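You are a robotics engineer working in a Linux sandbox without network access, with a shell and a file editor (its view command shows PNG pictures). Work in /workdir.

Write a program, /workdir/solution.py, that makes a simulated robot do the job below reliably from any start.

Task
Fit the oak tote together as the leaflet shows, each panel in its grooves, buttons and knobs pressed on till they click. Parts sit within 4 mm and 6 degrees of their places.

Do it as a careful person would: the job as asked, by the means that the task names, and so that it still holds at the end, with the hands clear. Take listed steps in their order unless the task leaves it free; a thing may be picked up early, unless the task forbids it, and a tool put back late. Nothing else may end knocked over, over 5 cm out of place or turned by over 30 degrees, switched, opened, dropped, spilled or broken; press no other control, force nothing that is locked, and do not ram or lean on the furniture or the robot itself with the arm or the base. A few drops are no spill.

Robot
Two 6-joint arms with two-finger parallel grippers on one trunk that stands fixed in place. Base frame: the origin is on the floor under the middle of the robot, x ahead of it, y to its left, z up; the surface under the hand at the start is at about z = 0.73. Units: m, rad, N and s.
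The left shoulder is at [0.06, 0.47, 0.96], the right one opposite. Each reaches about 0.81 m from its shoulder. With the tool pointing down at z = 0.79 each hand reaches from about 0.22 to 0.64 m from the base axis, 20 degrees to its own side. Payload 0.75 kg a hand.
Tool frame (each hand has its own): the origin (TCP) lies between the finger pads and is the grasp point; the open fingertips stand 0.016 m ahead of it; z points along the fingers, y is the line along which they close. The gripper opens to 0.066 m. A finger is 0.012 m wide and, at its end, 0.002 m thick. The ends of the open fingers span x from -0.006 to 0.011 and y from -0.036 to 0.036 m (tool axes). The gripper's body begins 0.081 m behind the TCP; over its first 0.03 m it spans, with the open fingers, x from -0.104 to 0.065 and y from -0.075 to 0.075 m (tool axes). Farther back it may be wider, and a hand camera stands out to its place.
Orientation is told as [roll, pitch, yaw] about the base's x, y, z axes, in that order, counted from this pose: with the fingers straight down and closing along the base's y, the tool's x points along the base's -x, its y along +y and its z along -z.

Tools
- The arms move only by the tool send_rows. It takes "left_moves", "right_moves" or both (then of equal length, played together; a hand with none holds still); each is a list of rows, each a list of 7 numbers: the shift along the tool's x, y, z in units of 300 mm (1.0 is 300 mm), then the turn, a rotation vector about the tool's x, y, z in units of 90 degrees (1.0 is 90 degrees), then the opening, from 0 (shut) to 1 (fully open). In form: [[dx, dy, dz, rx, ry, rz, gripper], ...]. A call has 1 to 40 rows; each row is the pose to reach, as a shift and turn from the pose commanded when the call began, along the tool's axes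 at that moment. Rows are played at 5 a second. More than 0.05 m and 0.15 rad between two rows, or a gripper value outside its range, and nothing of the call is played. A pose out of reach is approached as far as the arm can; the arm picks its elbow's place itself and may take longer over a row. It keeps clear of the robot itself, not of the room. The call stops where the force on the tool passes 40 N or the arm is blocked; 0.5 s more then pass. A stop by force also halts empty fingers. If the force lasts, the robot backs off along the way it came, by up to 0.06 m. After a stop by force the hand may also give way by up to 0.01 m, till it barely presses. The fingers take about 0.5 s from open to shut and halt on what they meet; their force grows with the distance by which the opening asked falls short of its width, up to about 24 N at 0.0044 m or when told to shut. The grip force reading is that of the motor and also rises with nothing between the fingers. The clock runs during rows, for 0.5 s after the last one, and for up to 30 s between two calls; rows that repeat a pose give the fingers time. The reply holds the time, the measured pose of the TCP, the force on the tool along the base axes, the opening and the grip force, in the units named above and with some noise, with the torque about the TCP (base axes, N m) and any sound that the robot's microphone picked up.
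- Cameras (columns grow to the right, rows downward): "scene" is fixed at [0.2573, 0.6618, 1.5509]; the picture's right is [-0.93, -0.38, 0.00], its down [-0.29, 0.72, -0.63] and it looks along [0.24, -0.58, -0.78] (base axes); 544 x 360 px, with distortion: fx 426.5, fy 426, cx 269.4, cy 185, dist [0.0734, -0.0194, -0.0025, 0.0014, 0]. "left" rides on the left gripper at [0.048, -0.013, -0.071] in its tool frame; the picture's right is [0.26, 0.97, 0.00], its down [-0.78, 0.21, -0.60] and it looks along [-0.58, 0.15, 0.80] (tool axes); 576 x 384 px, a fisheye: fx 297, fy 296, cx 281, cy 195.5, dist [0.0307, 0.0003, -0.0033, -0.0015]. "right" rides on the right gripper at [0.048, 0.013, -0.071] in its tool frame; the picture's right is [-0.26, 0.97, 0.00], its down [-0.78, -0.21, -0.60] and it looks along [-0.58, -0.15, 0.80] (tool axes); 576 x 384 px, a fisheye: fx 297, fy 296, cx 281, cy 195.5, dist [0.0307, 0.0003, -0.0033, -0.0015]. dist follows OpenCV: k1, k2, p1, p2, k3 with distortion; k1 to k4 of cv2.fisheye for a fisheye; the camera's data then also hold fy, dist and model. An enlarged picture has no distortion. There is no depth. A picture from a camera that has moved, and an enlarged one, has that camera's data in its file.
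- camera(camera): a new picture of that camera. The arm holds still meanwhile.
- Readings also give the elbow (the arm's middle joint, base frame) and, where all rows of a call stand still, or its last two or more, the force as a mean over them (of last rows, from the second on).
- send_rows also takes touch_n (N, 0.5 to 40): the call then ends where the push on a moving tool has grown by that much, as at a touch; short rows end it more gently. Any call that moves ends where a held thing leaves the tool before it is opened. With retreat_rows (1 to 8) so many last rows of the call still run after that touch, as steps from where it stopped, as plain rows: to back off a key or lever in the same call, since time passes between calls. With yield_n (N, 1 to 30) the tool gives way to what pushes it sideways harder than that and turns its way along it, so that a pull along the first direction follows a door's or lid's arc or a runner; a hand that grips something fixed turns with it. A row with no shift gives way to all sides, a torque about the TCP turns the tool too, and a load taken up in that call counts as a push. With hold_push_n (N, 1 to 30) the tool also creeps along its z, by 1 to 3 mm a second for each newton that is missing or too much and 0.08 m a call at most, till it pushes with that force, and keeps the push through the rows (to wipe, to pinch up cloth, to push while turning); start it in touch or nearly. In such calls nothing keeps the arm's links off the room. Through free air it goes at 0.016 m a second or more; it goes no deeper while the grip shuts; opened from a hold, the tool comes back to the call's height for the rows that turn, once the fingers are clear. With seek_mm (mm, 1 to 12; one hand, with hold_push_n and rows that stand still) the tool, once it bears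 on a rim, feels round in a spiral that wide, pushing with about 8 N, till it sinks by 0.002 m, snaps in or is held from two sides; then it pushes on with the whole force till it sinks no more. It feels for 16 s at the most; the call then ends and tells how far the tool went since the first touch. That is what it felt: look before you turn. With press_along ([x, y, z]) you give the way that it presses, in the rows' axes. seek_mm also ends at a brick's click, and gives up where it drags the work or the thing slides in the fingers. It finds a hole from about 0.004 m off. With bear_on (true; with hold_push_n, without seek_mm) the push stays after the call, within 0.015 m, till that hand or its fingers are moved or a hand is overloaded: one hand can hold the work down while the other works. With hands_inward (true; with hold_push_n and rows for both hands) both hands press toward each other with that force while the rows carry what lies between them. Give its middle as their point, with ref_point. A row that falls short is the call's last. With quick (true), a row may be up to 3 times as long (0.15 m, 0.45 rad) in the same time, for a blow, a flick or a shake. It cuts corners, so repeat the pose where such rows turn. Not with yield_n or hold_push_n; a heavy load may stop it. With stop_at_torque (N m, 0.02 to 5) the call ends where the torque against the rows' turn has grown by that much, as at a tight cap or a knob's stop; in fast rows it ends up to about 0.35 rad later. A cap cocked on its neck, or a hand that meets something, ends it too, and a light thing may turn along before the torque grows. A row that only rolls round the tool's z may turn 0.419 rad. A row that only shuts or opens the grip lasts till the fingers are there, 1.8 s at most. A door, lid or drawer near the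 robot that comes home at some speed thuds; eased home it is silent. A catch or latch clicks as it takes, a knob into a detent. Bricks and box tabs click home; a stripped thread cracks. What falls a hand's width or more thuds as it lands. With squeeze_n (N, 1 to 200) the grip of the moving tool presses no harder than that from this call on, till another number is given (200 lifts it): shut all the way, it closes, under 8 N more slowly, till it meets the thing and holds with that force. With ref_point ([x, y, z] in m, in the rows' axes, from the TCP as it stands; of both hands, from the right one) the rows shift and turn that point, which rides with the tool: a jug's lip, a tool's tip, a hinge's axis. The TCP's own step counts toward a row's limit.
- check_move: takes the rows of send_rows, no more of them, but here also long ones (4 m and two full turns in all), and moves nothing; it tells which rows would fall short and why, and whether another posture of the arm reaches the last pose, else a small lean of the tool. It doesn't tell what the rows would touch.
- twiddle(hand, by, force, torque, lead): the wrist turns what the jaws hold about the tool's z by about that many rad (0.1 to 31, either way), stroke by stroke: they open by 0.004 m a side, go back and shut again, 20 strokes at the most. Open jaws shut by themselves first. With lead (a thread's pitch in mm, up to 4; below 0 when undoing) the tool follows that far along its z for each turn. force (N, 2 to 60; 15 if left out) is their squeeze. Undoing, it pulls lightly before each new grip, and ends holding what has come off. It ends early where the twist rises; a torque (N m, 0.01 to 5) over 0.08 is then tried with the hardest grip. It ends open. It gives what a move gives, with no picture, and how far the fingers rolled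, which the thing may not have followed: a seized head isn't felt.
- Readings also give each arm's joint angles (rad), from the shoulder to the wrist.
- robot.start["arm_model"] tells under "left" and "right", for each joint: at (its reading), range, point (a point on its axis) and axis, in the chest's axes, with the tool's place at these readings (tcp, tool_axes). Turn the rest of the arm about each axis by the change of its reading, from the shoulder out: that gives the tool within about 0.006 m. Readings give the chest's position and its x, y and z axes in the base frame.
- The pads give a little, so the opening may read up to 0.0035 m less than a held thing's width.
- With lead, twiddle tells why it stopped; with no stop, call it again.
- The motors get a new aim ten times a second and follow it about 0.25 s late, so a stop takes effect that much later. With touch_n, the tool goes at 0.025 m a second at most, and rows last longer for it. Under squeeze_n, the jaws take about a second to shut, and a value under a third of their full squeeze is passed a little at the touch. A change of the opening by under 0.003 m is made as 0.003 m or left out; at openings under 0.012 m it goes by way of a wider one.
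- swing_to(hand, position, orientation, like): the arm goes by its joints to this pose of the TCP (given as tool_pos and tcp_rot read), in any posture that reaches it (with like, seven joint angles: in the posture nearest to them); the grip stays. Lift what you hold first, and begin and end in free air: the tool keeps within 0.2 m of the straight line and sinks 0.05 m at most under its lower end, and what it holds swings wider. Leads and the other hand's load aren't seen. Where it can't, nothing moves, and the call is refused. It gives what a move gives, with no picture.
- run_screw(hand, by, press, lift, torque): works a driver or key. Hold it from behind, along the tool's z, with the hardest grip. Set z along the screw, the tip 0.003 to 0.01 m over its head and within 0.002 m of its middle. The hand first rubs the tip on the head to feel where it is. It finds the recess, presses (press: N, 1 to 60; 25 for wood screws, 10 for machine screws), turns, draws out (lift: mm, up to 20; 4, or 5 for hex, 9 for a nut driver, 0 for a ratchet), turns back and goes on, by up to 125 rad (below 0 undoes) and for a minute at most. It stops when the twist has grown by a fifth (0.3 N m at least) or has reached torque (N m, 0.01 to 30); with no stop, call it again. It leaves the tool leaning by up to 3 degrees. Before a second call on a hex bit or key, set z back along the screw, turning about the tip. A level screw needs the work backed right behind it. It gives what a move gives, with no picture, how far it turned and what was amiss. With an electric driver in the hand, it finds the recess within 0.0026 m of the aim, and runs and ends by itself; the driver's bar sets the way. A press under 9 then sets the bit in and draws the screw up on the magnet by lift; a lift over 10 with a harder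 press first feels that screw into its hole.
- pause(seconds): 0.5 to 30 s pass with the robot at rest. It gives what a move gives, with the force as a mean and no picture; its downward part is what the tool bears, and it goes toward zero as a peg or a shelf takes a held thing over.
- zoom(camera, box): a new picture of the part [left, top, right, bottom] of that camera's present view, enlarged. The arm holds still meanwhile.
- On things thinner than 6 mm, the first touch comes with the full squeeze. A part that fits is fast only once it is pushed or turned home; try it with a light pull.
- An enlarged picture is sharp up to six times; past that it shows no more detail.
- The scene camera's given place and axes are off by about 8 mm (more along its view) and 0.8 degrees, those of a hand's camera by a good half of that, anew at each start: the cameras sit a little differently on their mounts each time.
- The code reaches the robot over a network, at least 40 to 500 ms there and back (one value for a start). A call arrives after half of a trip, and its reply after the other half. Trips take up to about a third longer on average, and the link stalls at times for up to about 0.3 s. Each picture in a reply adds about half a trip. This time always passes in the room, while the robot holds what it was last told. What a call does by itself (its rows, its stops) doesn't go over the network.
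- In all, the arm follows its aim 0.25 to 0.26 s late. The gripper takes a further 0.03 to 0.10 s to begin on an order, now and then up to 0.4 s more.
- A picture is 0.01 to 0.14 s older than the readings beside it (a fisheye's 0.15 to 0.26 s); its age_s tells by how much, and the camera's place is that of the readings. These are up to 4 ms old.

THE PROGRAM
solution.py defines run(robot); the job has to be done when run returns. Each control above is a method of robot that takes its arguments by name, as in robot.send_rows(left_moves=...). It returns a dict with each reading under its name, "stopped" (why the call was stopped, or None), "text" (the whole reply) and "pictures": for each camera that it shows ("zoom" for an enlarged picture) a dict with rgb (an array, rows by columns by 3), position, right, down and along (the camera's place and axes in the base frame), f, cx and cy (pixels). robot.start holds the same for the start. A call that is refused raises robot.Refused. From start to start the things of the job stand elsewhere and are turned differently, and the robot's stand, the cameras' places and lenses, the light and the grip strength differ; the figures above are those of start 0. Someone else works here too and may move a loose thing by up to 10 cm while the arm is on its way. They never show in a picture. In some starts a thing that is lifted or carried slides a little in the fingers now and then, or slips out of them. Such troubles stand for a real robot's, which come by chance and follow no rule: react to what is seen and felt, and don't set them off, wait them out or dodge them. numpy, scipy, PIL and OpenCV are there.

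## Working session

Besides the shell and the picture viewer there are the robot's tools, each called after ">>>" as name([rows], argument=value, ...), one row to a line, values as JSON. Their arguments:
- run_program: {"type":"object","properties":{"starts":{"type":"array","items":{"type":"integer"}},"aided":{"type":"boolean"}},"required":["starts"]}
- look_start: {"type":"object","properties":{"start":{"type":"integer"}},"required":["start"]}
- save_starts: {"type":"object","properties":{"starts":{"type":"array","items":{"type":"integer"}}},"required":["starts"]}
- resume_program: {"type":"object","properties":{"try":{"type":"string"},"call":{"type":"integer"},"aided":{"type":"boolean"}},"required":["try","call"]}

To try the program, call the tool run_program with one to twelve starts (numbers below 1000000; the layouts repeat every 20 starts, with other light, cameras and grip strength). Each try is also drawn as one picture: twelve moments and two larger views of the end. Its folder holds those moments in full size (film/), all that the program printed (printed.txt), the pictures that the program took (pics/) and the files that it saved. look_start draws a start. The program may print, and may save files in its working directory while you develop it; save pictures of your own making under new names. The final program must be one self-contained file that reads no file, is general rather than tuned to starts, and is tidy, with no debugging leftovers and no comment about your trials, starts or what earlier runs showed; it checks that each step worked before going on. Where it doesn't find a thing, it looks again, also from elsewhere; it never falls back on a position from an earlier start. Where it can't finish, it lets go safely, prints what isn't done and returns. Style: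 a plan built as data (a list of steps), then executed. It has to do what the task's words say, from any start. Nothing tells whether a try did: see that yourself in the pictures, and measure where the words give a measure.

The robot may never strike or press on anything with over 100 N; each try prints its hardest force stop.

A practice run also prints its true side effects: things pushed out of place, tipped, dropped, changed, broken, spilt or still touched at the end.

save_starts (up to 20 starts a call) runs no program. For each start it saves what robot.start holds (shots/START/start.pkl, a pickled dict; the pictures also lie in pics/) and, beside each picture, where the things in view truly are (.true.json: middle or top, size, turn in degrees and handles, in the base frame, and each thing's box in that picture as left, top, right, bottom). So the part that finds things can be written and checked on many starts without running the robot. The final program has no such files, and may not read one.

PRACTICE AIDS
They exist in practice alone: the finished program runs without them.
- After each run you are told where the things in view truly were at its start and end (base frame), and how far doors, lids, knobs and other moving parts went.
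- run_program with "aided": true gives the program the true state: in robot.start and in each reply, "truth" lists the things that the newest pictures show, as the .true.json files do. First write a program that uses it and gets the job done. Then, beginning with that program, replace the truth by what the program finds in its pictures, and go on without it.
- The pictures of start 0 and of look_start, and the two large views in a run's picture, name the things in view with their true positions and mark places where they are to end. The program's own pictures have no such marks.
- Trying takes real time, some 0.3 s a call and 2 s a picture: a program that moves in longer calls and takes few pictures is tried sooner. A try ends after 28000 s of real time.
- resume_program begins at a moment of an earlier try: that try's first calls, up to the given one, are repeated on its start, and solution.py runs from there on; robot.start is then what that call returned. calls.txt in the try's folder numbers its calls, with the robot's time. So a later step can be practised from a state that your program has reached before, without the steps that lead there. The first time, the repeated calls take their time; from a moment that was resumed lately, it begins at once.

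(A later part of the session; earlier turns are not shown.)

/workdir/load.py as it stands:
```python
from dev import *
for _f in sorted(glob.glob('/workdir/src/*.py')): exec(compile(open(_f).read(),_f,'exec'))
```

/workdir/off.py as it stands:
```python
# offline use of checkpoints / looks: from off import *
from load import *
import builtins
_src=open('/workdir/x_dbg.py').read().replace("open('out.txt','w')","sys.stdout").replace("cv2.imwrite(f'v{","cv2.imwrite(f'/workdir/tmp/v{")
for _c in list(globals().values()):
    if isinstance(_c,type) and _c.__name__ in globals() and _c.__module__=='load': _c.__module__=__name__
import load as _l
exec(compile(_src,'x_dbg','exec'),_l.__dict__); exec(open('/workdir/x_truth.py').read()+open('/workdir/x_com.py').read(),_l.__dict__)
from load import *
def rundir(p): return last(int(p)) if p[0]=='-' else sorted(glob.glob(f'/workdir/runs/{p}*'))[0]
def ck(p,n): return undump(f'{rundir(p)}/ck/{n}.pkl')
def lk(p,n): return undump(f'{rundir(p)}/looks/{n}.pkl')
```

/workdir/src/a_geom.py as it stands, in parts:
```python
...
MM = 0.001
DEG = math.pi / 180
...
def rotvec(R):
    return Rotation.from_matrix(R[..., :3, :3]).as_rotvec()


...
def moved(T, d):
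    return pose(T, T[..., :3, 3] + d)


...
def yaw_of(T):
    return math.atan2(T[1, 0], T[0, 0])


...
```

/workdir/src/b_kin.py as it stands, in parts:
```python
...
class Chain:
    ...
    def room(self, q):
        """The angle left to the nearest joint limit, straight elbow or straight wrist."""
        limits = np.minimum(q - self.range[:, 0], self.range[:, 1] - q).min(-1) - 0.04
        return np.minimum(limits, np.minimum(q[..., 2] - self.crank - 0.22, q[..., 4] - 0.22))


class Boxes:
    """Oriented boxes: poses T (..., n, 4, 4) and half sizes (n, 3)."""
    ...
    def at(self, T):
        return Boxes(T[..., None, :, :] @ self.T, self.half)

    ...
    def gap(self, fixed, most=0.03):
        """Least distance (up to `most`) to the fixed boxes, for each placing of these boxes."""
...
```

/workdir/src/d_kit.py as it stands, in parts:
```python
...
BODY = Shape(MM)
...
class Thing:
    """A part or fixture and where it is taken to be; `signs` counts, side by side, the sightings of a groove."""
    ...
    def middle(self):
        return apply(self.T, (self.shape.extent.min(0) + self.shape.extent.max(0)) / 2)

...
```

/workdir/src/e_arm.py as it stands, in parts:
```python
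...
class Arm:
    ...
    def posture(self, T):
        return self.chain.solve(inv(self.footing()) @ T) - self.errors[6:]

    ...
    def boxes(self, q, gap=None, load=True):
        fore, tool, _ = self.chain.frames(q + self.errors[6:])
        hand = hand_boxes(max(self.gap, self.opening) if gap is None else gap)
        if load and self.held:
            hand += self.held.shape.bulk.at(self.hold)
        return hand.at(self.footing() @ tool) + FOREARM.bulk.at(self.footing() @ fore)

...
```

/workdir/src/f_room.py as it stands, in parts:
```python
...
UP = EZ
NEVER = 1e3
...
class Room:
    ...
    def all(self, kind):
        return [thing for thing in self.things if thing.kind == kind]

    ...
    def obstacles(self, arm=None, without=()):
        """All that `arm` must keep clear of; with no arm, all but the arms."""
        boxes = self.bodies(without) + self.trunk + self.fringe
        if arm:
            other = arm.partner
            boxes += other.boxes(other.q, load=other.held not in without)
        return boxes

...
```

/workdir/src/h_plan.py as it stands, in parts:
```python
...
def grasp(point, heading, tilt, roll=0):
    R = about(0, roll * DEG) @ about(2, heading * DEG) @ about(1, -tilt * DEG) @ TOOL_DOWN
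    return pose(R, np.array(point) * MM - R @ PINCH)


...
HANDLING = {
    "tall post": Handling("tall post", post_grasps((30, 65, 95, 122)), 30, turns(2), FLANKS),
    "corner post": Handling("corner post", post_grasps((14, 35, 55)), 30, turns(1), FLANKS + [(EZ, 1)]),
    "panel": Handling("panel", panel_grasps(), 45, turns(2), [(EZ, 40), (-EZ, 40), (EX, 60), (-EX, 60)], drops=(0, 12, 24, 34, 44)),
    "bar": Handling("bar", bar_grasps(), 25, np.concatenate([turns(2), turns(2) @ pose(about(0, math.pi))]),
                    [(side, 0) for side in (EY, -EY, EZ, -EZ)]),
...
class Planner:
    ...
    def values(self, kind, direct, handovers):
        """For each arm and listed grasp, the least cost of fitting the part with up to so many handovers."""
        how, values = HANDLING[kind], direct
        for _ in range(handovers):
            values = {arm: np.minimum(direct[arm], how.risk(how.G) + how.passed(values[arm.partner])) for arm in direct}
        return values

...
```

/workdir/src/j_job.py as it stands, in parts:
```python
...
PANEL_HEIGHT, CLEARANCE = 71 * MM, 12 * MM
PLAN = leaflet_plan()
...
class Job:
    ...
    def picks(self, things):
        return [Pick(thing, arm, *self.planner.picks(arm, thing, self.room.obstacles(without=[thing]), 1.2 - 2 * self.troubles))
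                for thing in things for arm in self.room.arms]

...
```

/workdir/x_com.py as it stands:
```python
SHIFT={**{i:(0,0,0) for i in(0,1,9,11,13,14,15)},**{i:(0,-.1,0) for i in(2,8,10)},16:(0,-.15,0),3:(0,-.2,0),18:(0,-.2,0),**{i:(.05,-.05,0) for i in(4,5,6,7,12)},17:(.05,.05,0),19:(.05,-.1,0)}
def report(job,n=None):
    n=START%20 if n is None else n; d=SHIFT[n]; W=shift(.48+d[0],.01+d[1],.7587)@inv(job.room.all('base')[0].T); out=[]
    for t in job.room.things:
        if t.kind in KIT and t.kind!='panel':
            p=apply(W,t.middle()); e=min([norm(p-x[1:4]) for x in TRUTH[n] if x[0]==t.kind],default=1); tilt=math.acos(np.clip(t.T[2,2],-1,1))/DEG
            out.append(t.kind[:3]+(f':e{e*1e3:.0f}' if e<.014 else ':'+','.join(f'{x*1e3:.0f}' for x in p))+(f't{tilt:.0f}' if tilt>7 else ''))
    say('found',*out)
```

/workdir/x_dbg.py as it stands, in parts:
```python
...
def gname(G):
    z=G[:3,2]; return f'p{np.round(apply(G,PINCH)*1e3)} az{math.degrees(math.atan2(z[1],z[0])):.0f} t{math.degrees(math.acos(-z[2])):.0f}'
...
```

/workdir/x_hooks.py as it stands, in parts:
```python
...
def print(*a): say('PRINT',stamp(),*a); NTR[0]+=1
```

View /workdir/tmp/a.png

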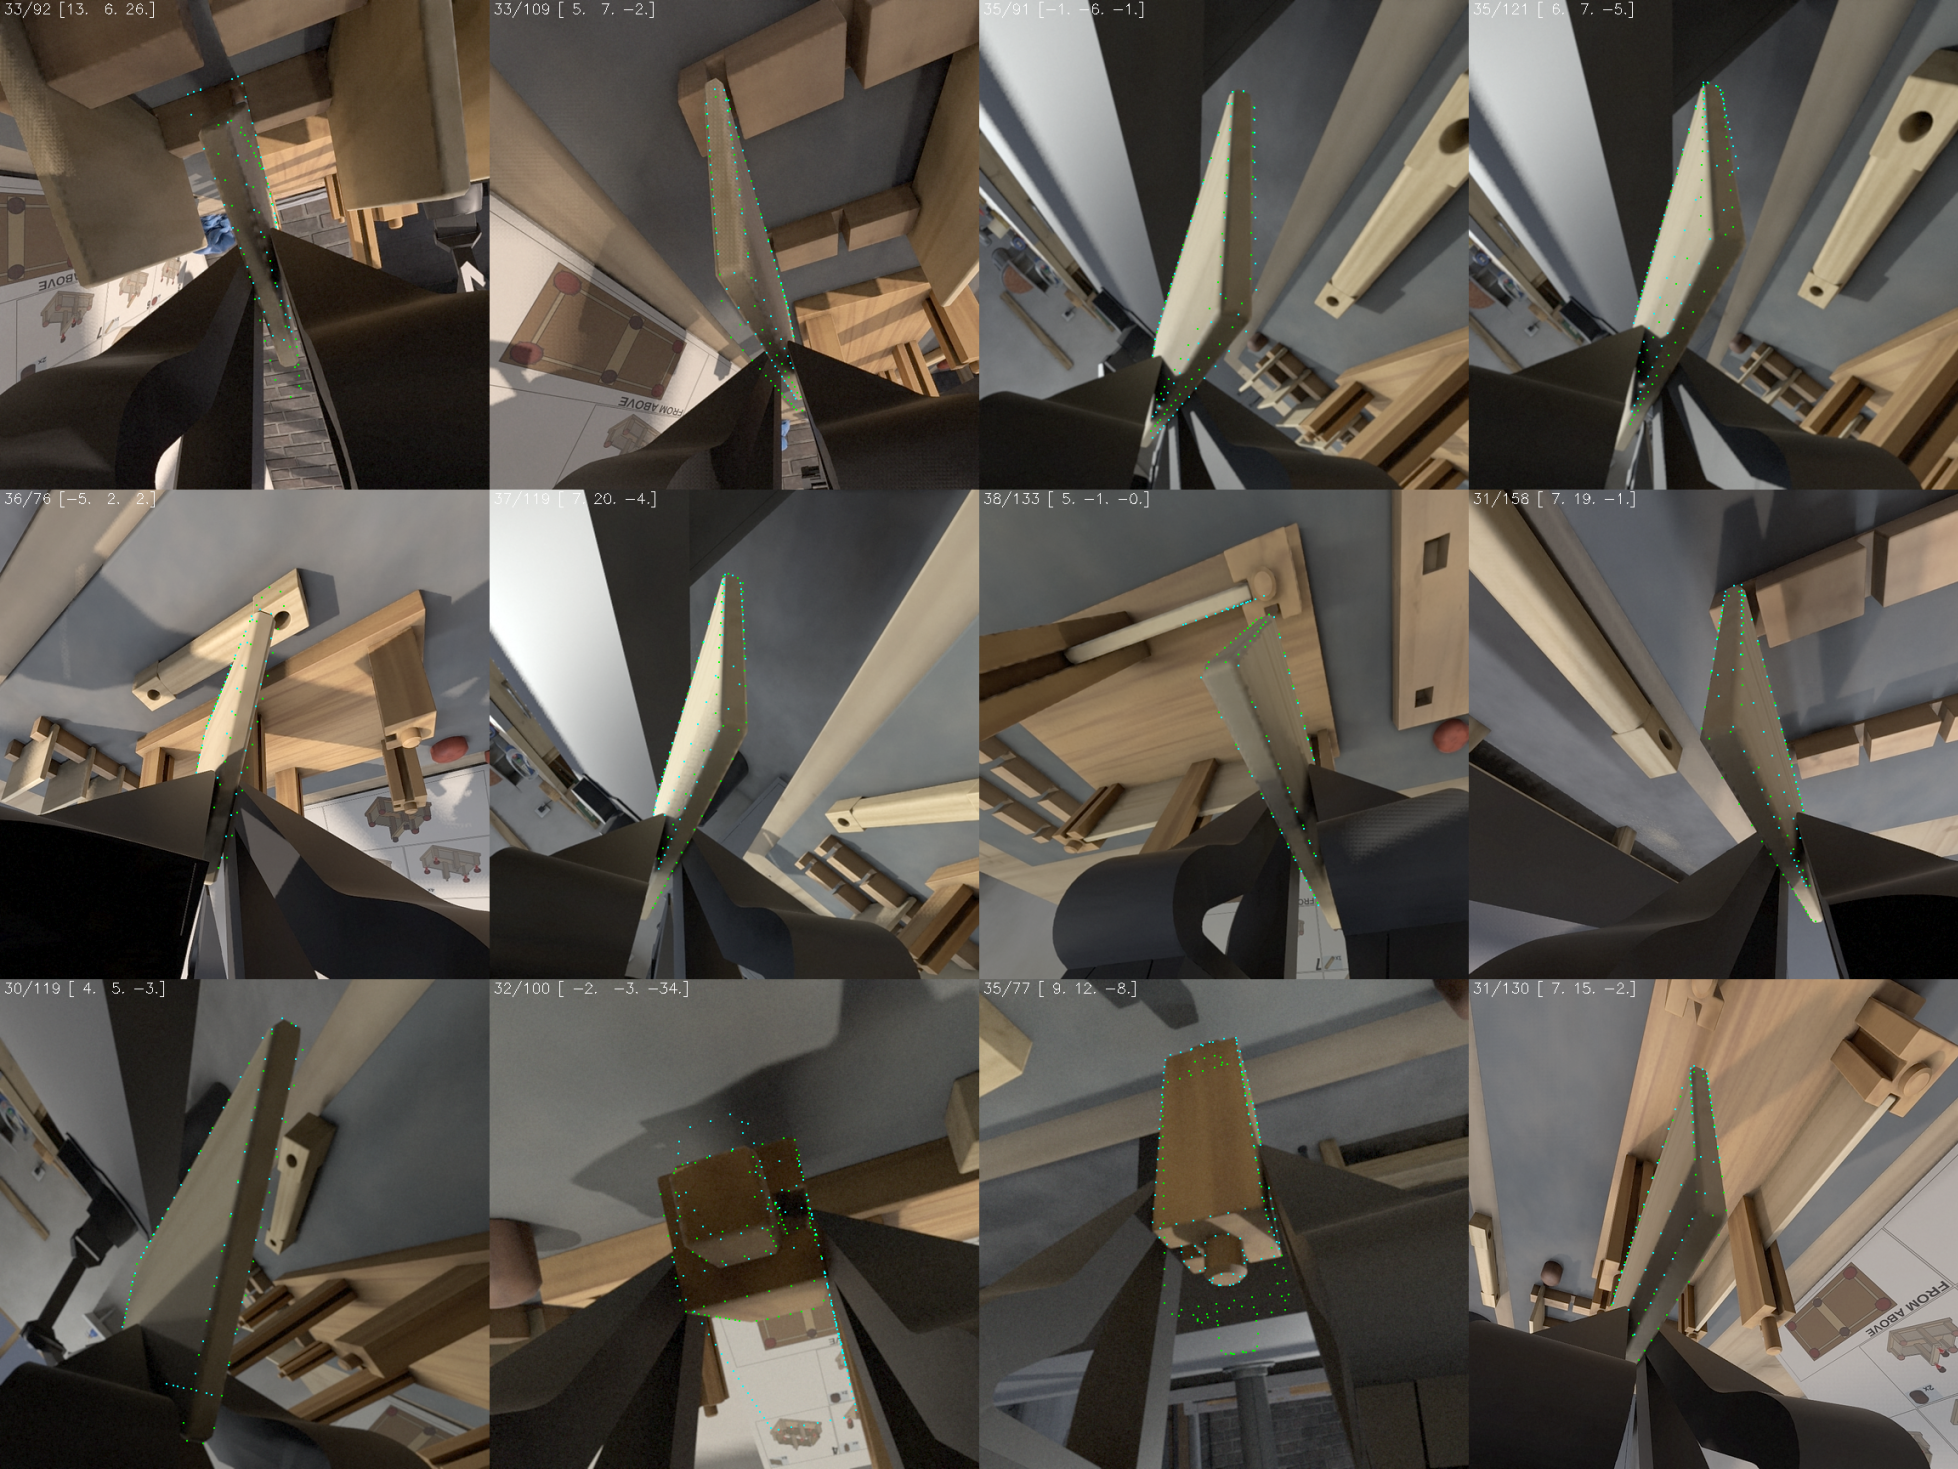

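```bash
cd /workdir && export OMP_NUM_THREADS=1 OPENBLAS_NUM_THREADS=1 && grep -v CHECKPOINT runs/028_start32/out.txt | sed -n '/STEP 3/,$p' | grep -vE "edged|plunged|  look|  shut|seated" | cut -c1-170 | head -42; cat > tmp/t1.py <<'E'
from off import *
job=ck('028_start39',489); step=PLAN[6]; room=job.room
for t in room.things: print(t.kind,np.round(t.middle()*1e3),round(yaw_of(t.T)/DEG),t.placed)
goal=job.tote['base'].T@step.place
direct=job.planner.direct(Thing(step.kind,goal),goal,step.rise+CLEARANCE)
how=HANDLING['panel']
for arm,c in direct.items():
    print(arm.name,[(gname(how.G[k]),round(c[k],1)) for k in np.argsort(c)[:4]],(c<NEVER).sum())
for p in job.picks(room.all('panel')): print(p.arm.name,np.round(p.thing.middle()*1e3),round(p.costs.min(),1),(p.costs<NEVER).sum())
for h in range(3):
    v=job.planner.values('panel',direct,h); print(h,{a.name:((x<NEVER).sum(),round(x.min(),1)) for a,x in v.items()})
print(np.round(room.furniture.T[:,:3,3]*1e3)[:60].tolist().__len__())
E
cp tmp/t1.py t_1.py; python t_1.py
```

```text
STEP 3 far right post [346 t591 cpu110]
[348 t596 cpu110] sight corner post [0. 0. 0.] 0deg tilt 0 0.50 v[78, 79]
PRINT [348 t596 cpu110] far right post: the corner post is no longer where it was seen
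[356 t612 cpu116] searched {'corner post': 1} found [('corner post', array([384., -71., 752.]), 89)]
[364 t639 cpu119] sight corner post [-0.2  0.   0.1] 2deg tilt 97 0.52 v[80, 81, 82]
[364 t639 cpu119] pick left corner post [412. 360. 752.] p[ 0.  0. 14.] az90 t78   room 0.28
  see v83 [-0.4 -1.2 -0.4  0.2  2.1 -0. ] 0.55/40
  hold v84  [ 1.1 -0.4 -1.7  0.1  0.5 -0.8] 0.54/24 0.53/24 0.54/24 gap 25.2
[372 t655 cpu121] hand over from left p[ 0.  0. 55.] az-90 t35 at [368. 108. 952.]
  hold v85  [ 0.2 -0.  -0.6  0.1  0.8 -0. ] 0.52/23 0.52/23 0.52/23 gap 25.2
  see v86 [-0.8 -2.5  1.4 -0.7 -0.1  0.3] 0.50/59
  let go at [368.4 110.8 952.5] [14.4 14.8] F[-7.3, 5.1, 1.1] gap 25.2
  hold v87  [ 1.   0.2  1.4 -0.8  1.  -0.7] 0.43/26 0.43/26 0.43/26 gap 24.9
[386 t686 cpu124] fit right p[ 1. -0. 56.] az-1 t36 drop 0 room 0.38
  hold v88  [ 0.1  0.1 -0.1 -0.  -0.2 -0. ] 0.42/25 0.42/25 0.42/25 gap 24.9
  let go at [ 577.2 -158.   759.2] [-0.3  0.1] F[-0.6, 0.7, 3.8] gap 24.9
[411 t722 cpu128] measure [ 0.3 -0.2  0.9  0.1  0.1 -1.2] 0.56 v[93, 94] 
STEP 4 near left post [411 t722 cpu128]
[419 t739 cpu131] sight corner post [-0.3  0.3  0.1] 1deg tilt 90 0.51 v[95, 96, 97]
[419 t739 cpu131] pick right corner post [351. -70. 752.] p[ 0.  0. 14.] az0 t140  ^ room 0.41
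  see v98 [0.  1.6 0.8 0.5 0.1 0.7] 0.33/28
  see v99 [-1.2  1.7  0.9  2.5  0.6  0.1] 0.36/30
  hold v100 SLIP [-23.8   1.1   2.7  -0.5 -34.7  -2.3] 0.32/8 0.31/8 0.32/8 0.31/9 0.38/11 0.34/9 0.33/10 0.40/16 0.40/16 gap 25.2
[428 t756 cpu139] hand over from right p[ 0.  0. 35.] az0 t25 at [371.  88. 911.]
  hold v101 SLIP [  6.7   0.9  -3.3   1.1 -48.8   0.8] 0.12/-6 0.12/-6 0.21/0 0.40/8 0.22/1 0.21/1 0.43/10 0.43/9 0.43/10 gap 25.2
PRINT [431 t773 cpu144] near left post: no grasp brings the corner post to its place
PRINT [431 t773 cpu144] near left post: no grasp brings the corner post to its place
PRINT [431 t773 cpu144] near left post: no grasp brings the corner post to its place
PRINT [431 t773 cpu144] near left post: no grasp brings the corner post to its place
PRINT [431 t773 cpu144] near left post: no grasp brings the corner post to its place
PRINT [431 t773 cpu144] near left post: no grasp brings the corner post to its place
PRINT [431 t773 cpu144] near left post: no grasp brings the corner post to its place
PRINT [431 t773 cpu145] near left post: no grasp brings the corner post to its place
Traceback (most recent call last):
  File "solution.py", line 2727, in run
    while todo(): job.do(todo()[0])
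                  ~~~~~~^^^^^^^^^^^
  File "solution.py", line 2605, in <lambda>
    old=getattr(cls,name); setattr(cls,name,lambda *a,**k:f(old,*a,**k))
                                                          ~^^^^^^^^^^^^
  File "solution.py", line 2706, in _
    LASTSTEP[0]=step; checkpoint(s,step.name); return old(s,step)
base [528. -94. 749.] -1 False
stand [483. 155. 749.] 0 False
rack [ 495. -334.  750.] 180 False
panel [ 610. -334.  779.] -90 False
panel [ 564. -334.  779.] -90 False
panel [ 518. -334.  779.] -90 False
panel [ 472. -333.  779.] -90 False
panel [ 426. -333.  779.] -90 False
panel [ 380. -333.  779.] -90 False
tall post [470. -93. 835.] 89 True
tall post [586. -95. 835.] 89 True
button [414. 266. 748.] 1 False
button [479. 317. 745.] 64 False
button [565. 314. 745.] 59 False
button [661. 205. 748.] -63 False
knob [ 452. -473.  752.] 2 False
knob [ 310. -315.  747.] 180 False
bar [318. 129. 747.] -80 False
corner post [589.  21. 791.] 179 True
corner post [472.  22. 791.] -91 True
corner post [ 469. -209.  792.] -1 True
corner post [ 584. -211.  791.] 89 True
left [('p[0. 0. 0.] az0 t15', np.float64(1000.0)), ('p[0. 0. 0.] az180 t15', np.float64(1000.0)), ('p[0. 0. 0.] az180 t8', np.float64(1000.0)), ('p[0. 0. 0.] az0 t8', np.float64(1000.0))] 0
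right [('p[0. 0. 0.] az0 t15', np.float64(1000.0)), ('p[0. 0. 0.] az180 t15', np.float64(1000.0)), ('p[0. 0. 0.] az180 t8', np.float64(1000.0)), ('p[0. 0. 0.] az0 t8', np.float64(1000.0))] 0
left [ 610. -334.  779.] 1000.0 0
right [ 610. -334.  779.] 0.0 354
left [ 564. -334.  779.] 1000.0 0
right [ 564. -334.  779.] 0.0 389
left [ 518. -334.  779.] 1000.0 0
right [ 518. -334.  779.] 0.0 454
left [ 472. -333.  779.] 1000.0 0
right [ 472. -333.  779.] 0.0 368
left [ 426. -333.  779.] 1000.0 0
right [ 426. -333.  779.] 0.0 429
left [ 380. -333.  779.] 1000.0 0
right [ 380. -333.  779.] 0.0 465
0 {'left': (np.int64(0), np.float64(1000.0)), 'right': (np.int64(0), np.float64(1000.0))}
1 {'left': (np.int64(0), np.float64(1000.0)), 'right': (np.int64(0), np.float64(1000.0))}
2 {'left': (np.int64(0), np.float64(1000.0)), 'right': (np.int64(0), np.float64(1000.0))}
3
```

```bash
cd /workdir && export OMP_NUM_THREADS=1 OPENBLAS_NUM_THREADS=1 && grep -v CHECKPOINT runs/028_start32/out.txt | sed -n '/STEP 0/,/STEP 3/p' | grep -vE "edged|plunged|  look|  shut|seated" | cut -c1-170 | head -32; cat > t_1.py <<'E'
from off import *
job=ck('028_start39',489); step=PLAN[6]; room=job.room
np.set_printoptions(precision=1,suppress=True,linewidth=200)
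for b in (room.furniture,room.fringe):
    for T,h in list(zip(b.T,b.half))[:8]: print(T[:3,3]*1e3,h*1e3,rotvec(T)/DEG)
    print(len(b.T))
goal=job.tote['base'].T@step.place; how=HANDLING['panel']
for arm in room.arms:
  for drop in (0,.044):
    tools=moved(((goal@how.alike)[:,None]@how.G).reshape(-1,4,4),UP*drop)
    r=arm.room(tools); ok=np.flatnonzero((r>-.08)&(tools[:,2,2]<.3)); print(arm.name,drop,len(ok),r.max())
    if not len(ok): continue
    q=arm.posture(tools[ok]); B=arm.boxes(q,.024,False)
    gs={'furn':B.gap(room.furniture,.012),'things':B.gap(sum((t.shape.bulk.at(t.T) for t in room.things),Boxes()),.012)}
    print({k:(v>.0015).sum() for k,v in gs.items()},((gs['furn']>.0015)&(gs['things']>.0015)).sum())
    up=arm.room(moved(tools[ok],UP*(step.rise+CLEARANCE-drop))); print(' up ok',(up>-.08).sum(),((up>-.08)&(gs['furn']>.0015)&(gs['things']>.0015)).sum())
E
python t_1.py; cat src/g_search.py | sed -n 1,205p
```

```text
STEP 0 far tall post [62 t150 cpu56]
[68 t191 cpu59] sight corner post [ 0.1  0.9 -0.1] 1deg tilt 0 0.39 v[1, 2, 3]
[68 t191 cpu59] pick right corner post [626. -30. 756.] p[ 0.  0. 55.] az0 t55 [-12.   0.]  room 0.11
  see v4 [ 0.4  0.  -0.1  0.  -0.1 -0.1] 0.52/38
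  hold v5 SLIP [ 0.6  1.1 -2.3  0.3 -5.6 -4.2] 0.44/17 0.47/21 0.40/16 0.46/20 0.50/24 0.50/24 0.55/23 0.52/25 0.51/25 gap 25.5
[76 t206 cpu64] set down right at [342. -68. 755.]  
  hold v6  [ 0.9  0.  -1.   0.1 -0.2 -0. ] 0.50/24 0.50/24 0.50/24 gap 25.5
  let go at [344.3 -66.9 756.2] [-0.  -0.5] F[-3.8, -6.7, 7.4] gap 25.5
[85 t227 cpu67] pick left tall post [561. 172. 758.] p[ 0.  0. 65.] az-90 t78   room 0.36
  see v7 [-1.5 -1.4 -1.1  0.3 -0.7  0.8] 0.69/44
  hold v8  [ 0.4  0.  -1.6 -1.4 -1.  -0. ] 0.57/23 0.57/23 0.60/26 gap 24.9
[93 t244 cpu68] hand over from left p[  0.   0. 122.] az90 t45 at [234. -51. 864.]
  hold v9  [-0.7  0.8  1.5 -0.4  1.4 -0.6] 0.71/33 0.71/33 0.71/33 gap 24.9
  see v10 [ 1.  -0.5  0.7 -1.2  0.9 -1. ] 0.64/52
  let go at [234.7 -48.8 862.8] [28.8 50.1] F[-6.5, 9.2, 1.0] gap 24.9
  hold v11  [ 0.7  0.6  1.4 -0.8  0.1  0.2] 0.64/41 0.64/41 0.61/39 gap 25.2
[109 t283 cpu72] fit right p[  1.   0. 123.] az-2 t45 drop 0 room 0.23
  hold v12  [ 0.9  0.3 -0.4 -0.3  0.7 -0.1] 0.62/38 0.62/38 0.63/39 gap 25.2
  let go at [577.1 -41.7 758.1] [ 0.1 -0. ] F[2.9, 5.8, 3.1] gap 25.2
[166 t357 cpu79] measure [ 0.4 -0.2  0.6  0.  -0.  -0.4] 0.66 v[25, 26] 
STEP 1 near tall post [166 t357 cpu79]
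[166 t357 cpu79] pick left tall post [561. 238. 758.] p[ 0.  0. 65.] az180 t45   room 0.40
  see v27 [-0.5  0.6 -1.   0.2  0.1  0.2] 0.60/48
  hold v28  [ 0.1 -0.3 -0.1  0.4 -0.6 -0.9] 0.51/27 0.51/27 0.50/25 gap 24.9
[174 t372 cpu81] fit left p[ 0. -0. 66.] az-90 t44 drop 0 room 0.29
  hold v29  [-0.6  0.2  0.3 -0.4 -0.3 -0. ] 0.56/32 0.56/32 0.56/32 gap 24.9
  let go at [460.4 -45.3 759.8] [-0.5  0.3] F[-8.3, 10.5, 6.0] gap 24.9
[265 t479 cpu96] measure [-0.1 -0.3  0.6 -0.   0.2  0.4] 0.55 v[54, 55] 
STEP 2 far left post [265 t479 cpu96]
[273 t497 cpu98] sight corner post [ 0.8 -0.3 -0.8] 0deg tilt 0 0.41 v[56, 57, 58]
[273 t497 cpu98] pick left corner post [629. 174. 754.] p[ 0.  0. 35.] az180 t35   room 0.29
  see v59 [-1.8 -0.6 -0.2 -0.2 -0.  -0.7] 0.55/65
[700.    0.  365.1] [ 500.  1000.   365.1] [0. 0. 0.]
[504.9 -93.8 719.3] [178.5 398.   20. ] [ 0.   0.  -0.3]
[ 830.5 -180.7  848.5] [ 30.  212.  152.5] [ 0.8 30.1 -2.9]
3
[ 676.3 -843.6  752.2] [425.  251.   22.1] [ 0.   0.  -0.3]
[ 915.4 -859.8  792.2] [185.8 236.   62.1] [ 0.   0.  -0.3]
[683.6 654.4 752.2] [425.  251.   22.1] [ 0.   0.  -0.3]
[922.9 668.2 792.2] [185.8 236.   62.1] [ 0.   0.  -0.3]
4
left 0 0 -0.17090994603845375
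left 0.044 2 -0.06824541761748823
{'furn': np.int64(2), 'things': np.int64(2)} 2
 up ok 0 0
right 0 192 0.11874216819022945
{'furn': np.int64(190), 'things': np.int64(0)} 0
 up ok 136 0
right 0.044 262 0.19445444306073614
{'furn': np.int64(262), 'things': np.int64(0)} 0
 up ok 202 0


# --------------------------------------------------------------------------------------
# Telling what stands where
# --------------------------------------------------------------------------------------
LYING, ON_EDGE, LEVEL = about(1, math.pi / 2), about(0, math.pi / 2), np.eye(3)
STILL = [LEVEL]
FALLEN = [about(2, yaw) @ about(1, pitch * DEG) for yaw in (0, math.pi) for pitch in (0, -12, 12)]
LEANING = [about(2, yaw) @ about(1, pitch * DEG) @ about(0, roll * DEG)
           for yaw in (0, math.pi) for pitch in (0, -13, 13, -26, 26) for roll in (0, 45)]
PROPPED = (MAT + 14 * MM, MAT + 7 * MM, MAT + 21 * MM)
RESTS = {   # how a kind of part may rest, the heights above the table of what may bear it, and how it may lean there
    "panel": [(LEVEL, (MAT + 4.7 * MM, MAT), STILL)],
    "tall post": [(LEVEL, (MAT + BOARD - TENON_LENGTH,), STILL), (LYING, (MAT, 0), FALLEN), (LYING, PROPPED, LEANING)],
    "corner post": [(LEVEL, (MAT, 0), STILL), (LYING, (MAT, 0), FALLEN), (LYING, PROPPED, LEANING)],
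    "bar": [(LEVEL, (MAT, 0), STILL), (ON_EDGE, (MAT, 0), STILL), (LEVEL, PROPPED, LEANING[:10]),
            (ON_EDGE, PROPPED, LEANING[:10:2])],
}
TINTS = {"button": (0.42, 9), "knob": (0.1, 0.42)}
CAP_TURNS = ([LEVEL, about(0, math.pi)] + [about(2, k * math.pi / 3) @ about(1, 27 * DEG) for k in range(6)]
             + [about(2, k * math.pi / 6) @ LYING for k in range(12)])
TWINS = {"corner post": turns(4), "tall post": turns(4)[:2]}   # turns that leave the outline as it is
KIT = {"panel": 6, "tall post": 2, "button": 4, "knob": 2, "bar": 1, "corner post": 4}
HOLDERS = {"tall post": "stand", "panel": "rack"}
FRINGE = Boxes.between([[(x, side * (MAT_HALF[1] + y), -MAT), (0.6, side, z)] for side in (-1, 1)   # room that is left to
                        for x, y, z in ((-0.25, 0.1, 0.035), (MAT_HALF[0] + 0.05, 0.13, 0.115))])   # things beside the mat
SURE, LIKELY = 0.44, 0.37   # how well the pictures must show a part


def showing(pic, thing, solids):
    """The share of a thing that a picture should show."""
    eye, points = pic.T[:3, 3], apply(thing.T, thing.shape.extent[::1 + len(thing.shape.extent) // 16])
    shown = pic.inside(pic.project(points), 5) & ((points - eye) @ pic.T[:3, 2] > 0)
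    if shown.any():
        shown &= ~hidden(eye, points, [(shape, pic.T @ T) for shape, T in pic.screens] + in_view(pic, solids), 2 * MM)
    return shown.mean()


def best_fit(pics, solids, kind, poses, cov, guesses=30, count=6):
    """Fits a thing near each pose to the pictures that show it best; gives the best share of edges found and its pose."""
    fits = []
    for T in poses:
        thing = Thing(kind, T)
        worth = [showing(pic, thing, solids) ** 2 * pic.f[0] / norm(thing.middle() - pic.T[:3, 3]) for pic in pics]
        some = [pics[k] for k in np.argsort(worth)[::-1][:count] if worth[k] > 0.15 * max(worth)]
        found = Fit(some, [thing.solid()], solids, thing.middle(), cov, guesses, 540 // max(len(some), 3))
        fits.append((found.score * min(1.0, 0.4 + 0.6 * len(some) / min(3, len(pics))), found.motion @ T))
    return max(fits, key=first)


def groove_signs(pic, post, solids):
    """For each side of a post: 1 if the picture shows a groove's dark stripe on it, -1 if it shows none, else 0."""
    eye, signs, solids = pic.T[:3, 3], np.zeros(4), solids + [(shape, pic.T @ T) for shape, T in pic.screens]
    across, up = np.meshgrid(np.linspace(-9, 9, 19) * MM, np.linspace(6, 65, 20) * MM)
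    for k, side in enumerate(post.T @ turns(4)):
        points = apply(side, np.dstack([np.full(up.shape, POST_HALF), across, up]))
        ray, uv = unit(eye - points.mean((0, 1))) @ side[:3, :3], pic.project(points)
        if ray[0] > max(0.15, 0.55 * abs(ray[1])):
            rows = (pic.inside(uv, 3) & ~hidden(eye, points.reshape(-1, 3), solids, -1.5 * MM).reshape(up.shape)).all(1)
            if rows.sum() > 3:
                light = sample(pic.tone()[..., 0], uv[rows])
                dip = np.median(np.minimum(light[:, :6].max(1), light[:, -6:].max(1)) - light[:, 4:-4].min(1))
                signs[k] = int(dip > 0.3) - int(dip < 0.15)
    return signs


def cap_poses(room, kind, place):
    """The ways in which a button or knob can rest at a place: flat, on its side, or tipped over an edge."""
    extent, poses = SHAPES[kind].extent, []
    supports = {room.support(place + (x, y, 0)) for x, y in square(0, 0, 7 * MM)}
    for R, support in itertools.product(CAP_TURNS, supports):
        middle = R[:, 2] * extent[:, 2].max() / 2
        poses.append(pose(R, (*(place - middle)[:2], support - (extent @ R[2]).min())))
    return poses


class Search:
    """Finds things in pictures from many sides, within a window of the table."""

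    def __init__(self, room, pics, lowest, highest):
        self.room, self.pics, self.view = room, pics, PlanView(pics, lowest, highest)

    def best(self, kind, poses, cov, **options):
        return best_fit(self.pics, [one.solid() for one in self.room.standing()], kind, poses, cov, **options)

    def fixture(self, kind, poses):
        """The level thing that fits the pictures best near one of the poses."""
        _, T = self.best(kind, poses, spread((2, 2, 0.5), (0.1, 0.1, 0.7)), count=12)
        return Thing(kind, upright((*T[:2, 3], poses[0][2, 3]), yaw_of(T)))

    def board(self, kind, z, half):
        return self.fixture(kind, [T for _, T in self.view.outlines(z, half, 2)])

    def rack(self, z):
        """The rack with its panels, from the row that their upper edges form."""
        tops = [T for _, T in self.view.outlines(z + SLOTS[0][2, 3] + PANEL_HALF[2], PANEL_HALF[:2], 9)]
        poses = [upright((*T[:2, 3], z), yaw_of(T) - math.pi / 2) @ shift(x=-slot[0, 3]) for T in tops[:4] for slot in SLOTS]
        misses = [sum(min(0.015, *(norm((T @ slot - top)[:2, 3]) for top in tops)) for slot in SLOTS) for T in poses]
        return self.fixture("full rack", [poses[k] for k in np.argsort(misses)[:3]])

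    def leaflet(self, beyond):
        _, foot = self.view.outlines(self.room.table, (0, 0.21), 1, 20 * DEG, self.view.xy[..., 0] > beyond)[0]
        poses = [foot @ pose(about(1, 30 * DEG), (0, y, 4 * MM)) for y in np.linspace(-0.15, 0.15, 11)]
        return Thing("leaflet", self.best("leaflet", poses, spread((3, 12, 3), (0.3, 3, 0.7), foot), count=14)[1])

    def guesses(self, kind):
        """Batches of places, each with how plain it is, the poses that the part may have there and their covariance."""
        shape, table = SHAPES[kind], self.room.table
        if kind in TINTS:
            radius, _, height = shape.extent.max(0)
            for support in (MAT, MAT + BOARD):
                yield [(share, cap_poses(self.room, kind, T[:3, 3]), spread((2.5, 2.5, 1), 7))
                       for share, T in self.view.blobs(table + support + height / 2, radius, *TINTS[kind], 20) if share > 0.2]
        for R, supports, leans in RESTS.get(kind, ()):
            body = shape.cores.reshape(-1, 3)
            body = (body[body[:, 2] >= 0] if kind in TWINS else body) @ R.T
            half, middle = np.ptp(body, axis=0)[:2] / 2, (body.min(0) + body.max(0)) / 2
            ways = [pose(lean @ R, -UP * np.ptp(body[:, 2]) / 2) @ shift(*-R.T @ middle) for lean in leans]
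            tilt = 0.7 if leans is STILL and kind != "bar" else 5
            for support in supports:
                places = self.view.outlines(table + support + body[:, 2].max() - (shape.extent @ R[2]).min(), half, 60)
                yield [(share, [T @ way for way in ways], spread((2, 2, 0.8 + 0.6 * tilt), (tilt, tilt, 0.06 / max(half))))
                       for share, T in places]

    def free(self, kind, T, slack=4.5 * MM):
        """Whether a part could be there without sinking into anything but its own holder."""
        holders = self.room.all(HOLDERS.get(kind)) if T[2, 2] > 0.95 else []
        return SHAPES[kind].bulk.at(T).gap(self.room.bodies(holders)) > -slack

    def find(self, kind, count):
        """Adds the parts of a kind that it finds to the room, looking on till it is sure of so many."""
        found, sure = [], 0
        for batch in self.guesses(kind):
            batch = ((share, [T for T in poses if self.free(kind, T, 5.5 * MM if kind == "panel" else 9 * MM)], cov) for share, poses, cov in batch)
            for share, poses, cov in itertools.islice((guess for guess in batch if guess[1]), count - sure + 4):
                score, T = self.best(kind, poses, cov)
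                if score > 0.25:
                    score, T = self.best(kind, T @ TWINS.get(kind, turns(1)), cov / 4, guesses=10, count=8)
                    found.append((math.sqrt(score * share), T))
            sure += self.admit(kind, found, SURE, len(found))
            if sure >= count:
                return
        self.admit(kind, found, LIKELY, count - sure)

    def find_missing(self):
        for kind, count in missing(self.room).items():
            self.find(kind, count)

    def admit(self, kind, found, least, most):
        added = 0
        for score, T in sorted(found, key=first, reverse=True):
            if score > least and added < most and self.free(kind, T):
                thing, solids = Thing(kind, T), [one.solid() for one in self.room.standing()]
                if kind in GROOVES:
                    thing.signs += np.sign(sum(groove_signs(pic, thing, solids) for pic in self.pics))
                self.room.things.append(thing)
                added += 1
        return added


def table_window(base):
    return base.T[:3, 3] - (0.27, 0.5, 0), base.T[:3, 3] + (0.33, 0.52, 0)


def survey(room, calibration, pics):
    """Finds the fixtures, calibrates the arms anew on them, and finds the parts."""
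    base = calibration.landmarks[0]
    search, top = Search(room, pics, *table_window(base)), base.T[2, 3]
    mat, stand, rack = search.board("mat", top - BOARD, MAT_HALF), search.board("stand", top, STAND_HALF), search.rack(top - BOARD)
    for doubt in (spread(3, 0.6), spread(1, 0.25)):
        calibration.sightings = []
        for pic, landmark in itertools.product(pics, (base, stand, rack, mat)):
            solids = [one.solid() for one in (base, stand, rack) if one is not landmark]
            found = Fit([pic], [landmark.solid()], solids, pic.T[:3, 3] + 0.3 * pic.T[:3, 2], doubt)
            if found.score > 0.45 and found.support > 8:
                calibration.add(pic, landmark, found, found.motion @ landmark.T)
        calibration.solve()
        for pic in pics:
            pic.arm.correct(pic)
    search = Search(room, pics, *table_window(base))
    room.mat, room.table = mat, mat.T[2, 3] - MAT
    leaflet = search.leaflet(base.T[0, 3] + 0.18)
    room.furniture = (Boxes.between([(0.2, -1, 0), (1.2, 1, room.table)]) + mat.shape.bulk.at(mat.T)
                      + leaflet.shape.bulk.at(leaflet.T))
    room.fringe = FRINGE.at(mat.T)
    room.things = [base, stand, Thing("rack", rack.T)] + [Thing("panel", rack.T @ slot) for slot in SLOTS]
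    search.find_missing()


def look_for_missing(room, near=None):
    """Looks for the parts that the room lacks: about a place first, if one is given, then over the whole table."""
    base = room.all("base")[0]
    if near is not None:
        target = np.array([*near[:2], room.table + 0.03])
        arm = min(room.arms, key=lambda arm: norm(target - arm.chain.shoulder))
        pics = [look_at(room, arm, target, 0.3, swing, 25, 0.19) for swing in (-75, -25, 25, 75)]
        if sum(map(bool, pics)) > 1:
            Search(room, [pic for pic in pics if pic], target - 0.19, target + 0.19).find_missing()
    for swing in (20, -20):
        if missing(room):
            Search(room, look_round(room, base, swing), *table_window(base)).find_missing()


def missing(room):
    return {kind: count - len(room.all(kind)) for kind, count in KIT.items() if count > len(room.all(kind))}
```

```bash
cd /workdir && export OMP_NUM_THREADS=1 OPENBLAS_NUM_THREADS=1 && cat src/b_kin.py | sed -n 1,112p; grep -n "BODY = \|FINGERS = \|def hand_boxes\|FOREARM" -A7 src/d_kit.py | head -70; sed -n 1,22p src/d_kit.py; cat > t_1.py <<'E'
from off import *
job=ck('028_start39',489); step=PLAN[6]; room=job.room
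np.set_printoptions(precision=2,suppress=True,linewidth=200)
goal=job.tote['base'].T@step.place; how=HANDLING['panel']; obst=room.obstacles()
par=list(itertools.product((-46,-40,-28,-14,0,14,28,40,46),(0,16,25,29),(0,180),range(-90,100,5)))
G=np.array([grasp((x,0,z),a,t) for x,z,a,t in par]); ok0=BODY.bulk.at(G).gap(how.bulk)>6*MM
for arm in room.arms:
  print(arm.name,arm.errors[:3]*1e3,arm.errors[3:]/DEG)
  for drop in (0,24,44,54,60):
    tools=moved(goal@G,UP*drop*MM); r=np.minimum(arm.room(tools),arm.room(moved(tools,UP*(step.rise+CLEARANCE-drop*MM))))
    g=np.array([arm.boxes(arm.posture(moved(tools,UP*h)),w,False).gap(obst,.012) for h,w in ((0,.024),(.03,.005),(.06,.005))]).min(0)
    a=np.where(ok0&(g>.0015),r,-9); b=np.where(ok0&(r>-.08),g,-9)
    print(drop,'free:',par[a.argmax()],round(a.max(),3),'reach:',par[b.argmax()],round(b.max()*1e3,1))
E
python t_1.py; python t_dry.py 19 | cut -c1-400
```

```text
# --------------------------------------------------------------------------------------
# Kinematics of one arm (waist, shoulder, elbow, ball wrist) and distances between boxes
# --------------------------------------------------------------------------------------
JOINTS = [0, 1, 3, 4, 5, 6]


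class Chain:
    """All methods take arrays of postures or poses as well as single ones."""

    def __init__(self, model, chest):
        at = np.array(model["at"])[JOINTS]
        points = np.array(model["point"])[JOINTS] + chest
        axes = unit(np.array(model["axis"])[JOINTS])
        self.range = np.array(model["range"])[JOINTS]
        self.shoulder = points[1]
        self.upper, self.fore = norm(points[2] - points[1]), norm(points[4] - points[2])
        self.hand = norm(np.array(model["tcp"]) + chest - points[4])
        self.crank = math.asin(np.dot(np.cross(EZ, unit(points[2] - points[1])), axes[1])) - at[1]
        self.sense = float(np.sign(axes[0][2]))

    def frames(self, q):
        """Poses of the forearm (at the elbow) and of the tool, and the six joints' axes."""
        q = np.asarray(q, float)
        R0 = about(2, self.sense * q[..., 0])
        R1 = R0 @ about(1, q[..., 1] + self.crank)
        R2 = R0 @ about(1, q[..., 1] + q[..., 2])
        R3 = R2 @ about(2, self.sense * q[..., 3])
        R4 = R3 @ about(1, q[..., 4])
        R5 = R4 @ about(2, self.sense * q[..., 5])
        elbow = self.shoulder + R1[..., 2] * self.upper
        tcp = elbow + R2[..., 2] * self.fore + R5[..., 2] * self.hand
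        axes = [R0[..., 2] * self.sense, R0[..., 1], R0[..., 1], R2[..., 2] * self.sense, R3[..., 1],
                R4[..., 2] * self.sense]
        return pose(R2, elbow), pose(R5, tcp), np.stack(axes, -2)

    def tool(self, q):
        return self.frames(q)[1]

    def jacobian(self, q):
        """How each joint moves the tool: shift of the TCP and turn, in base axes."""
        fore, tool, axes = self.frames(q)
        wrist = tool[:3, 3] - tool[:3, 2] * self.hand
        points = np.array([self.shoulder, self.shoulder, fore[:3, 3], wrist, wrist, wrist])
        return np.vstack([np.cross(axes, tool[:3, 3] - points).T, axes.T])

    def solve(self, T):
        """Joint angles for tool poses; a pose beyond reach gives a straight elbow."""
        w = T[..., :3, 3] - self.hand * T[..., :3, 2] - self.shoulder
        a, b = self.upper, self.fore
        d = np.clip(np.linalg.norm(w, axis=-1), 0.05, a + b - 1e-9)
        bend = math.pi - np.arccos((a * a + b * b - d * d) / (2 * a * b))
        lean = (np.arctan2(np.hypot(w[..., 0], w[..., 1]), w[..., 2])
                - np.arccos((a * a + d * d - b * b) / (2 * a * d)))
        heading = np.arctan2(w[..., 1], w[..., 0])
        M = np.swapaxes(about(2, heading) @ about(1, lean + bend), -1, -2) @ T[..., :3, :3]
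        return np.stack([heading * self.sense, lean - self.crank, bend + self.crank,
                         np.arctan2(M[..., 1, 2], M[..., 0, 2]) * self.sense, np.arccos(np.clip(M[..., 2, 2], -1, 1)),
                         np.arctan2(M[..., 2, 1], -M[..., 2, 0]) * self.sense], -1)

    def room(self, q):
        """The angle left to the nearest joint limit, straight elbow or straight wrist."""
        limits = np.minimum(q - self.range[:, 0], self.range[:, 1] - q).min(-1) - 0.04
        return np.minimum(limits, np.minimum(q[..., 2] - self.crank - 0.22, q[..., 4] - 0.22))


class Boxes:
    """Oriented boxes: poses T (..., n, 4, 4) and half sizes (n, 3)."""

    def __init__(self, T=np.zeros((0, 4, 4)), half=np.zeros((0, 3))):
        self.T, self.half = T, half

    @staticmethod
    def between(corners):
        """From pairs of lowest and highest corners."""
        corners = np.array(corners, float).reshape(-1, 2, 3)
        return Boxes(pose(None, corners.mean(1)), np.abs(corners[:, 1] - corners[:, 0]) / 2)

    def at(self, T):
        return Boxes(T[..., None, :, :] @ self.T, self.half)

    def __add__(self, other):
        lead = np.broadcast_shapes(self.T.shape[:-3], other.T.shape[:-3])
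        return Boxes(np.concatenate([np.broadcast_to(b.T, lead + b.T.shape[-3:]) for b in (self, other)], -3),
                     np.vstack([self.half, other.half]))

    def bounds(self):
        return self.T[..., :3, 3], (np.abs(self.T[..., :3, :3]) @ self.half[..., None])[..., 0]

    def gap(self, fixed, most=0.03):
        """Least distance (up to `most`) to the fixed boxes, for each placing of these boxes."""
        flat = Boxes(self.T.reshape((-1,) + self.T.shape[-3:]), self.half)
        (c, e), (fc, fe) = flat.bounds(), fixed.bounds()
        out = np.full(len(c), most)
        near = np.ones(c.shape[:2] + (len(fc),), bool)
        for k in range(3):
            near &= np.abs(c[:, :, None, k] - fc[:, k]) < e[:, :, None, k] + (fe[:, k] + most)
        m, i, j = np.nonzero(near)
        if len(m):
            X = inv(fixed.T)[j] @ flat.T[m, i]
            R, t, a, b = X[:, :3, :3], X[:, :3, 3], fixed.half[j], self.half[i]
            Q = np.abs(R)
            best = np.maximum((np.abs(t) - a - np.einsum("nij,nj->ni", Q, b)).max(1),
                              (np.abs(np.einsum("nij,ni->nj", R, t)) - b - np.einsum("nij,ni->nj", Q, a)).max(1))
            nxt, prv = [1, 2, 0], [2, 0, 1]
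            across = (np.abs(t[:, prv, None] * R[:, nxt] - t[:, nxt, None] * R[:, prv])
                      - a[:, nxt, None] * Q[:, prv] - a[:, prv, None] * Q[:, nxt]
                      - b[:, None, nxt] * Q[:, :, prv] - b[:, None, prv] * Q[:, :, nxt])
            size = np.sqrt(np.maximum(1 - R * R, 1e-9))
            np.minimum.at(out, m, np.maximum(best, np.where(size > 0.05, across / size, -1).max((1, 2))))
        return out.reshape(self.T.shape[:-3])
115:FINGERS = [Shape(MM).hull(FINGER_CORNERS * (1, side, 1)) for side in (-1, 1)]
116-BODY_BOXES = np.array([[(-25, -77, -103), (28, 77, -72)], [(36, -28, -92), (67, 28, -66)],
117-                       [(20, -25, -112), (55, 25, -80)], [(-106, -27, -135), (-20, 27, -82)],
118-                       [(-40, -42, -230), (40, 42, -100)]]) * MM
119:FOREARM = Shape(MM).block((-0.035, -0.035, 0), (0.035, 0.035, 0.3))
120:BODY = Shape(MM)
121-for lowest, highest in BODY_BOXES:
122-    BODY.core(lowest, highest).fill(lowest, highest)
123-
124-
125:def hand_boxes(gap):
126-    """The hand for one opening, or for an array of them."""
127-    fingers = (Boxes.between(FINGER_BOXES * (1, side, 1)).at(pose(None, np.multiply.outer(gap, side * EY / 2))) for side in (1, -1))
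128-    return sum(fingers, Boxes()) + BODY.bulk
129-
130-
131-def finger_edges(gap):
132-    shape = Shape(MM)


# --------------------------------------------------------------------------------------
# The kit's parts and the hand
# --------------------------------------------------------------------------------------
POST_HALF, TENON_HALF, TENON_LENGTH, PEG_RADIUS = 12.85 * MM, 5.9 * MM, 16.2 * MM, 4.7 * MM
GROOVE_HALF, GROOVE_DEPTH = 3.35 * MM, 5.8 * MM
CORNER_BODY, CORNER_TOP, TALL_BODY, TALL_TOP = 71.2 * MM, 80.8 * MM, 139.6 * MM, 168.8 * MM
PANEL_HALF = np.array([49.9, 2.9, 34.6]) * MM
BAR_HALF, BAR_NECK, BAR_HOLE = np.array([73, 13, 9.6]) * MM, 43.5 * MM, 5 * MM
BASE_HALF, BOARD, HOLE_HALF, PITCH = np.array([78, 136]) * MM, 19.5 * MM, 6.75 * MM, 116 * MM
MAT, MAT_HALF, STAND_HALF = 9.2 * MM, np.array([178.5, 398]) * MM, np.array([110.2, 54.4]) * MM
BUTTON_PROFILE = np.array([(15.1, 0), (15.9, 0.8), (15.9, 11.7), (12.8, 16), (7.7, 17.9)]) * MM
KNOB_PROFILE = np.array([(12.4, 0), (13.4, 1), (13.4, 20), (10.4, 23.9), (5.4, 25.9)]) * MM
CAP_HOLE = 5.5 * MM
SLOTS = [upright(np.array([46 * k - 115, 0, 39.3]) * MM, math.pi / 2) for k in range(6)]
HOLES = [(x * PITCH / 2, y * PITCH) for x in (-1, 1) for y in (-1, 0, 1)]


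def post_shape(grooves, body, top):
    """Origin at the shoulder above the tenon; `grooves` numbers the sides, counted from +x."""
    h, w, d, t, r = POST_HALF, GROOVE_HALF, GROOVE_DEPTH, TENON_HALF, PEG_RADIUS
left [ 0.34 -1.52  1.48] [ 0.01  0.15 -0.03  0.37  0.02 -0.14 -0.35  0.7   2.96]
0 free: (-46, 0, 0, 40) -0.217 reach: (-46, 0, 0, -90) -9000.0
24 free: (46, 29, 0, -65) -0.077 reach: (46, 29, 180, 70) 6.3
44 free: (46, 29, 180, 70) -0.034 reach: (40, 25, 180, 70) 12.0
54 free: (46, 29, 180, 70) -0.015 reach: (40, 16, 180, 70) 12.0
60 free: (46, 29, 180, 70) -0.005 reach: (40, 16, 0, -75) 12.0
right [-0.34  1.52 -1.48] [-0.13  0.05  0.04  0.43  0.04 -0.23 -2.35  1.92 -1.86]
0 free: (-46, 0, 0, -90) -9.0 reach: (-14, 29, 0, 65) -10.7
24 free: (-46, 0, 0, -90) -9.0 reach: (-46, 25, 0, 75) -10.7
44 free: (-40, 29, 0, -5) -0.216 reach: (-14, 29, 0, 55) -2.5
54 free: (-46, 25, 180, 10) -0.216 reach: (0, 25, 0, 65) -2.5
60 free: (-46, 16, 180, 10) -0.216 reach: (-14, 25, 0, 65) -2.5
19 51s 2: L(0,55)t45 > room0.07 | 5: L(0,55)t55 REST[348 -59 756] R(0,35)t25 > | 6: R(14,0)t0 PASS(-40,25)t65 > drop44 room-0.01 | 10: R(14,25)t45 > drop12 | 13: L(0,12)t0 REST[359 -19 739] R(0,12)t0 > | 15: L(0,12)t40^ REST[348 -59 739] R(0,12)t0 >
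```

>>> look_start(start=39)

```text
t: 0.0
left_tool_pos: [0.3362, 0.2478, 1.0523]
left_tcp_rot: [0.008, 0.009, -0.004]
left_contact_force: [0.8, 0.5, 0.0]
left_wrist_torque: [0.01, 0.02, 0.01]
left_finger_gap: 0.0659
left_grip_force: 0.1
left_joint angles: [0.677, -0.009, 0.0, 1.607, 0.0, 1.555, 0.674]
left_elbow: [0.1037, 0.4341, 1.2609]
right_tool_pos: [0.3462, -0.065, 0.9621]
right_tcp_rot: [-0.012, 0.011, 0.005]
right_contact_force: [0.4, 0.1, 1.2]
right_wrist_torque: [-0.05, 0.03, 0.03]
right_finger_gap: 0.0659
right_grip_force: 0.1
right_joint angles: [0.955, 0.518, 0.0, 1.15, 0.002, 1.491, 0.949]
right_elbow: [0.1762, -0.3059, 1.1911]
chest position: [-0.0003, 0.0, 0.96]
chest axes: [[1.0, 0.0, 0.0], [0.0, 1.0, 0.0], [0.0, 0.0, 1.0]]
pictures: runs/029_start39/pics/000_scene.png, runs/029_start39/pics/000_right.png, runs/029_start39/pics/000_left.png
```

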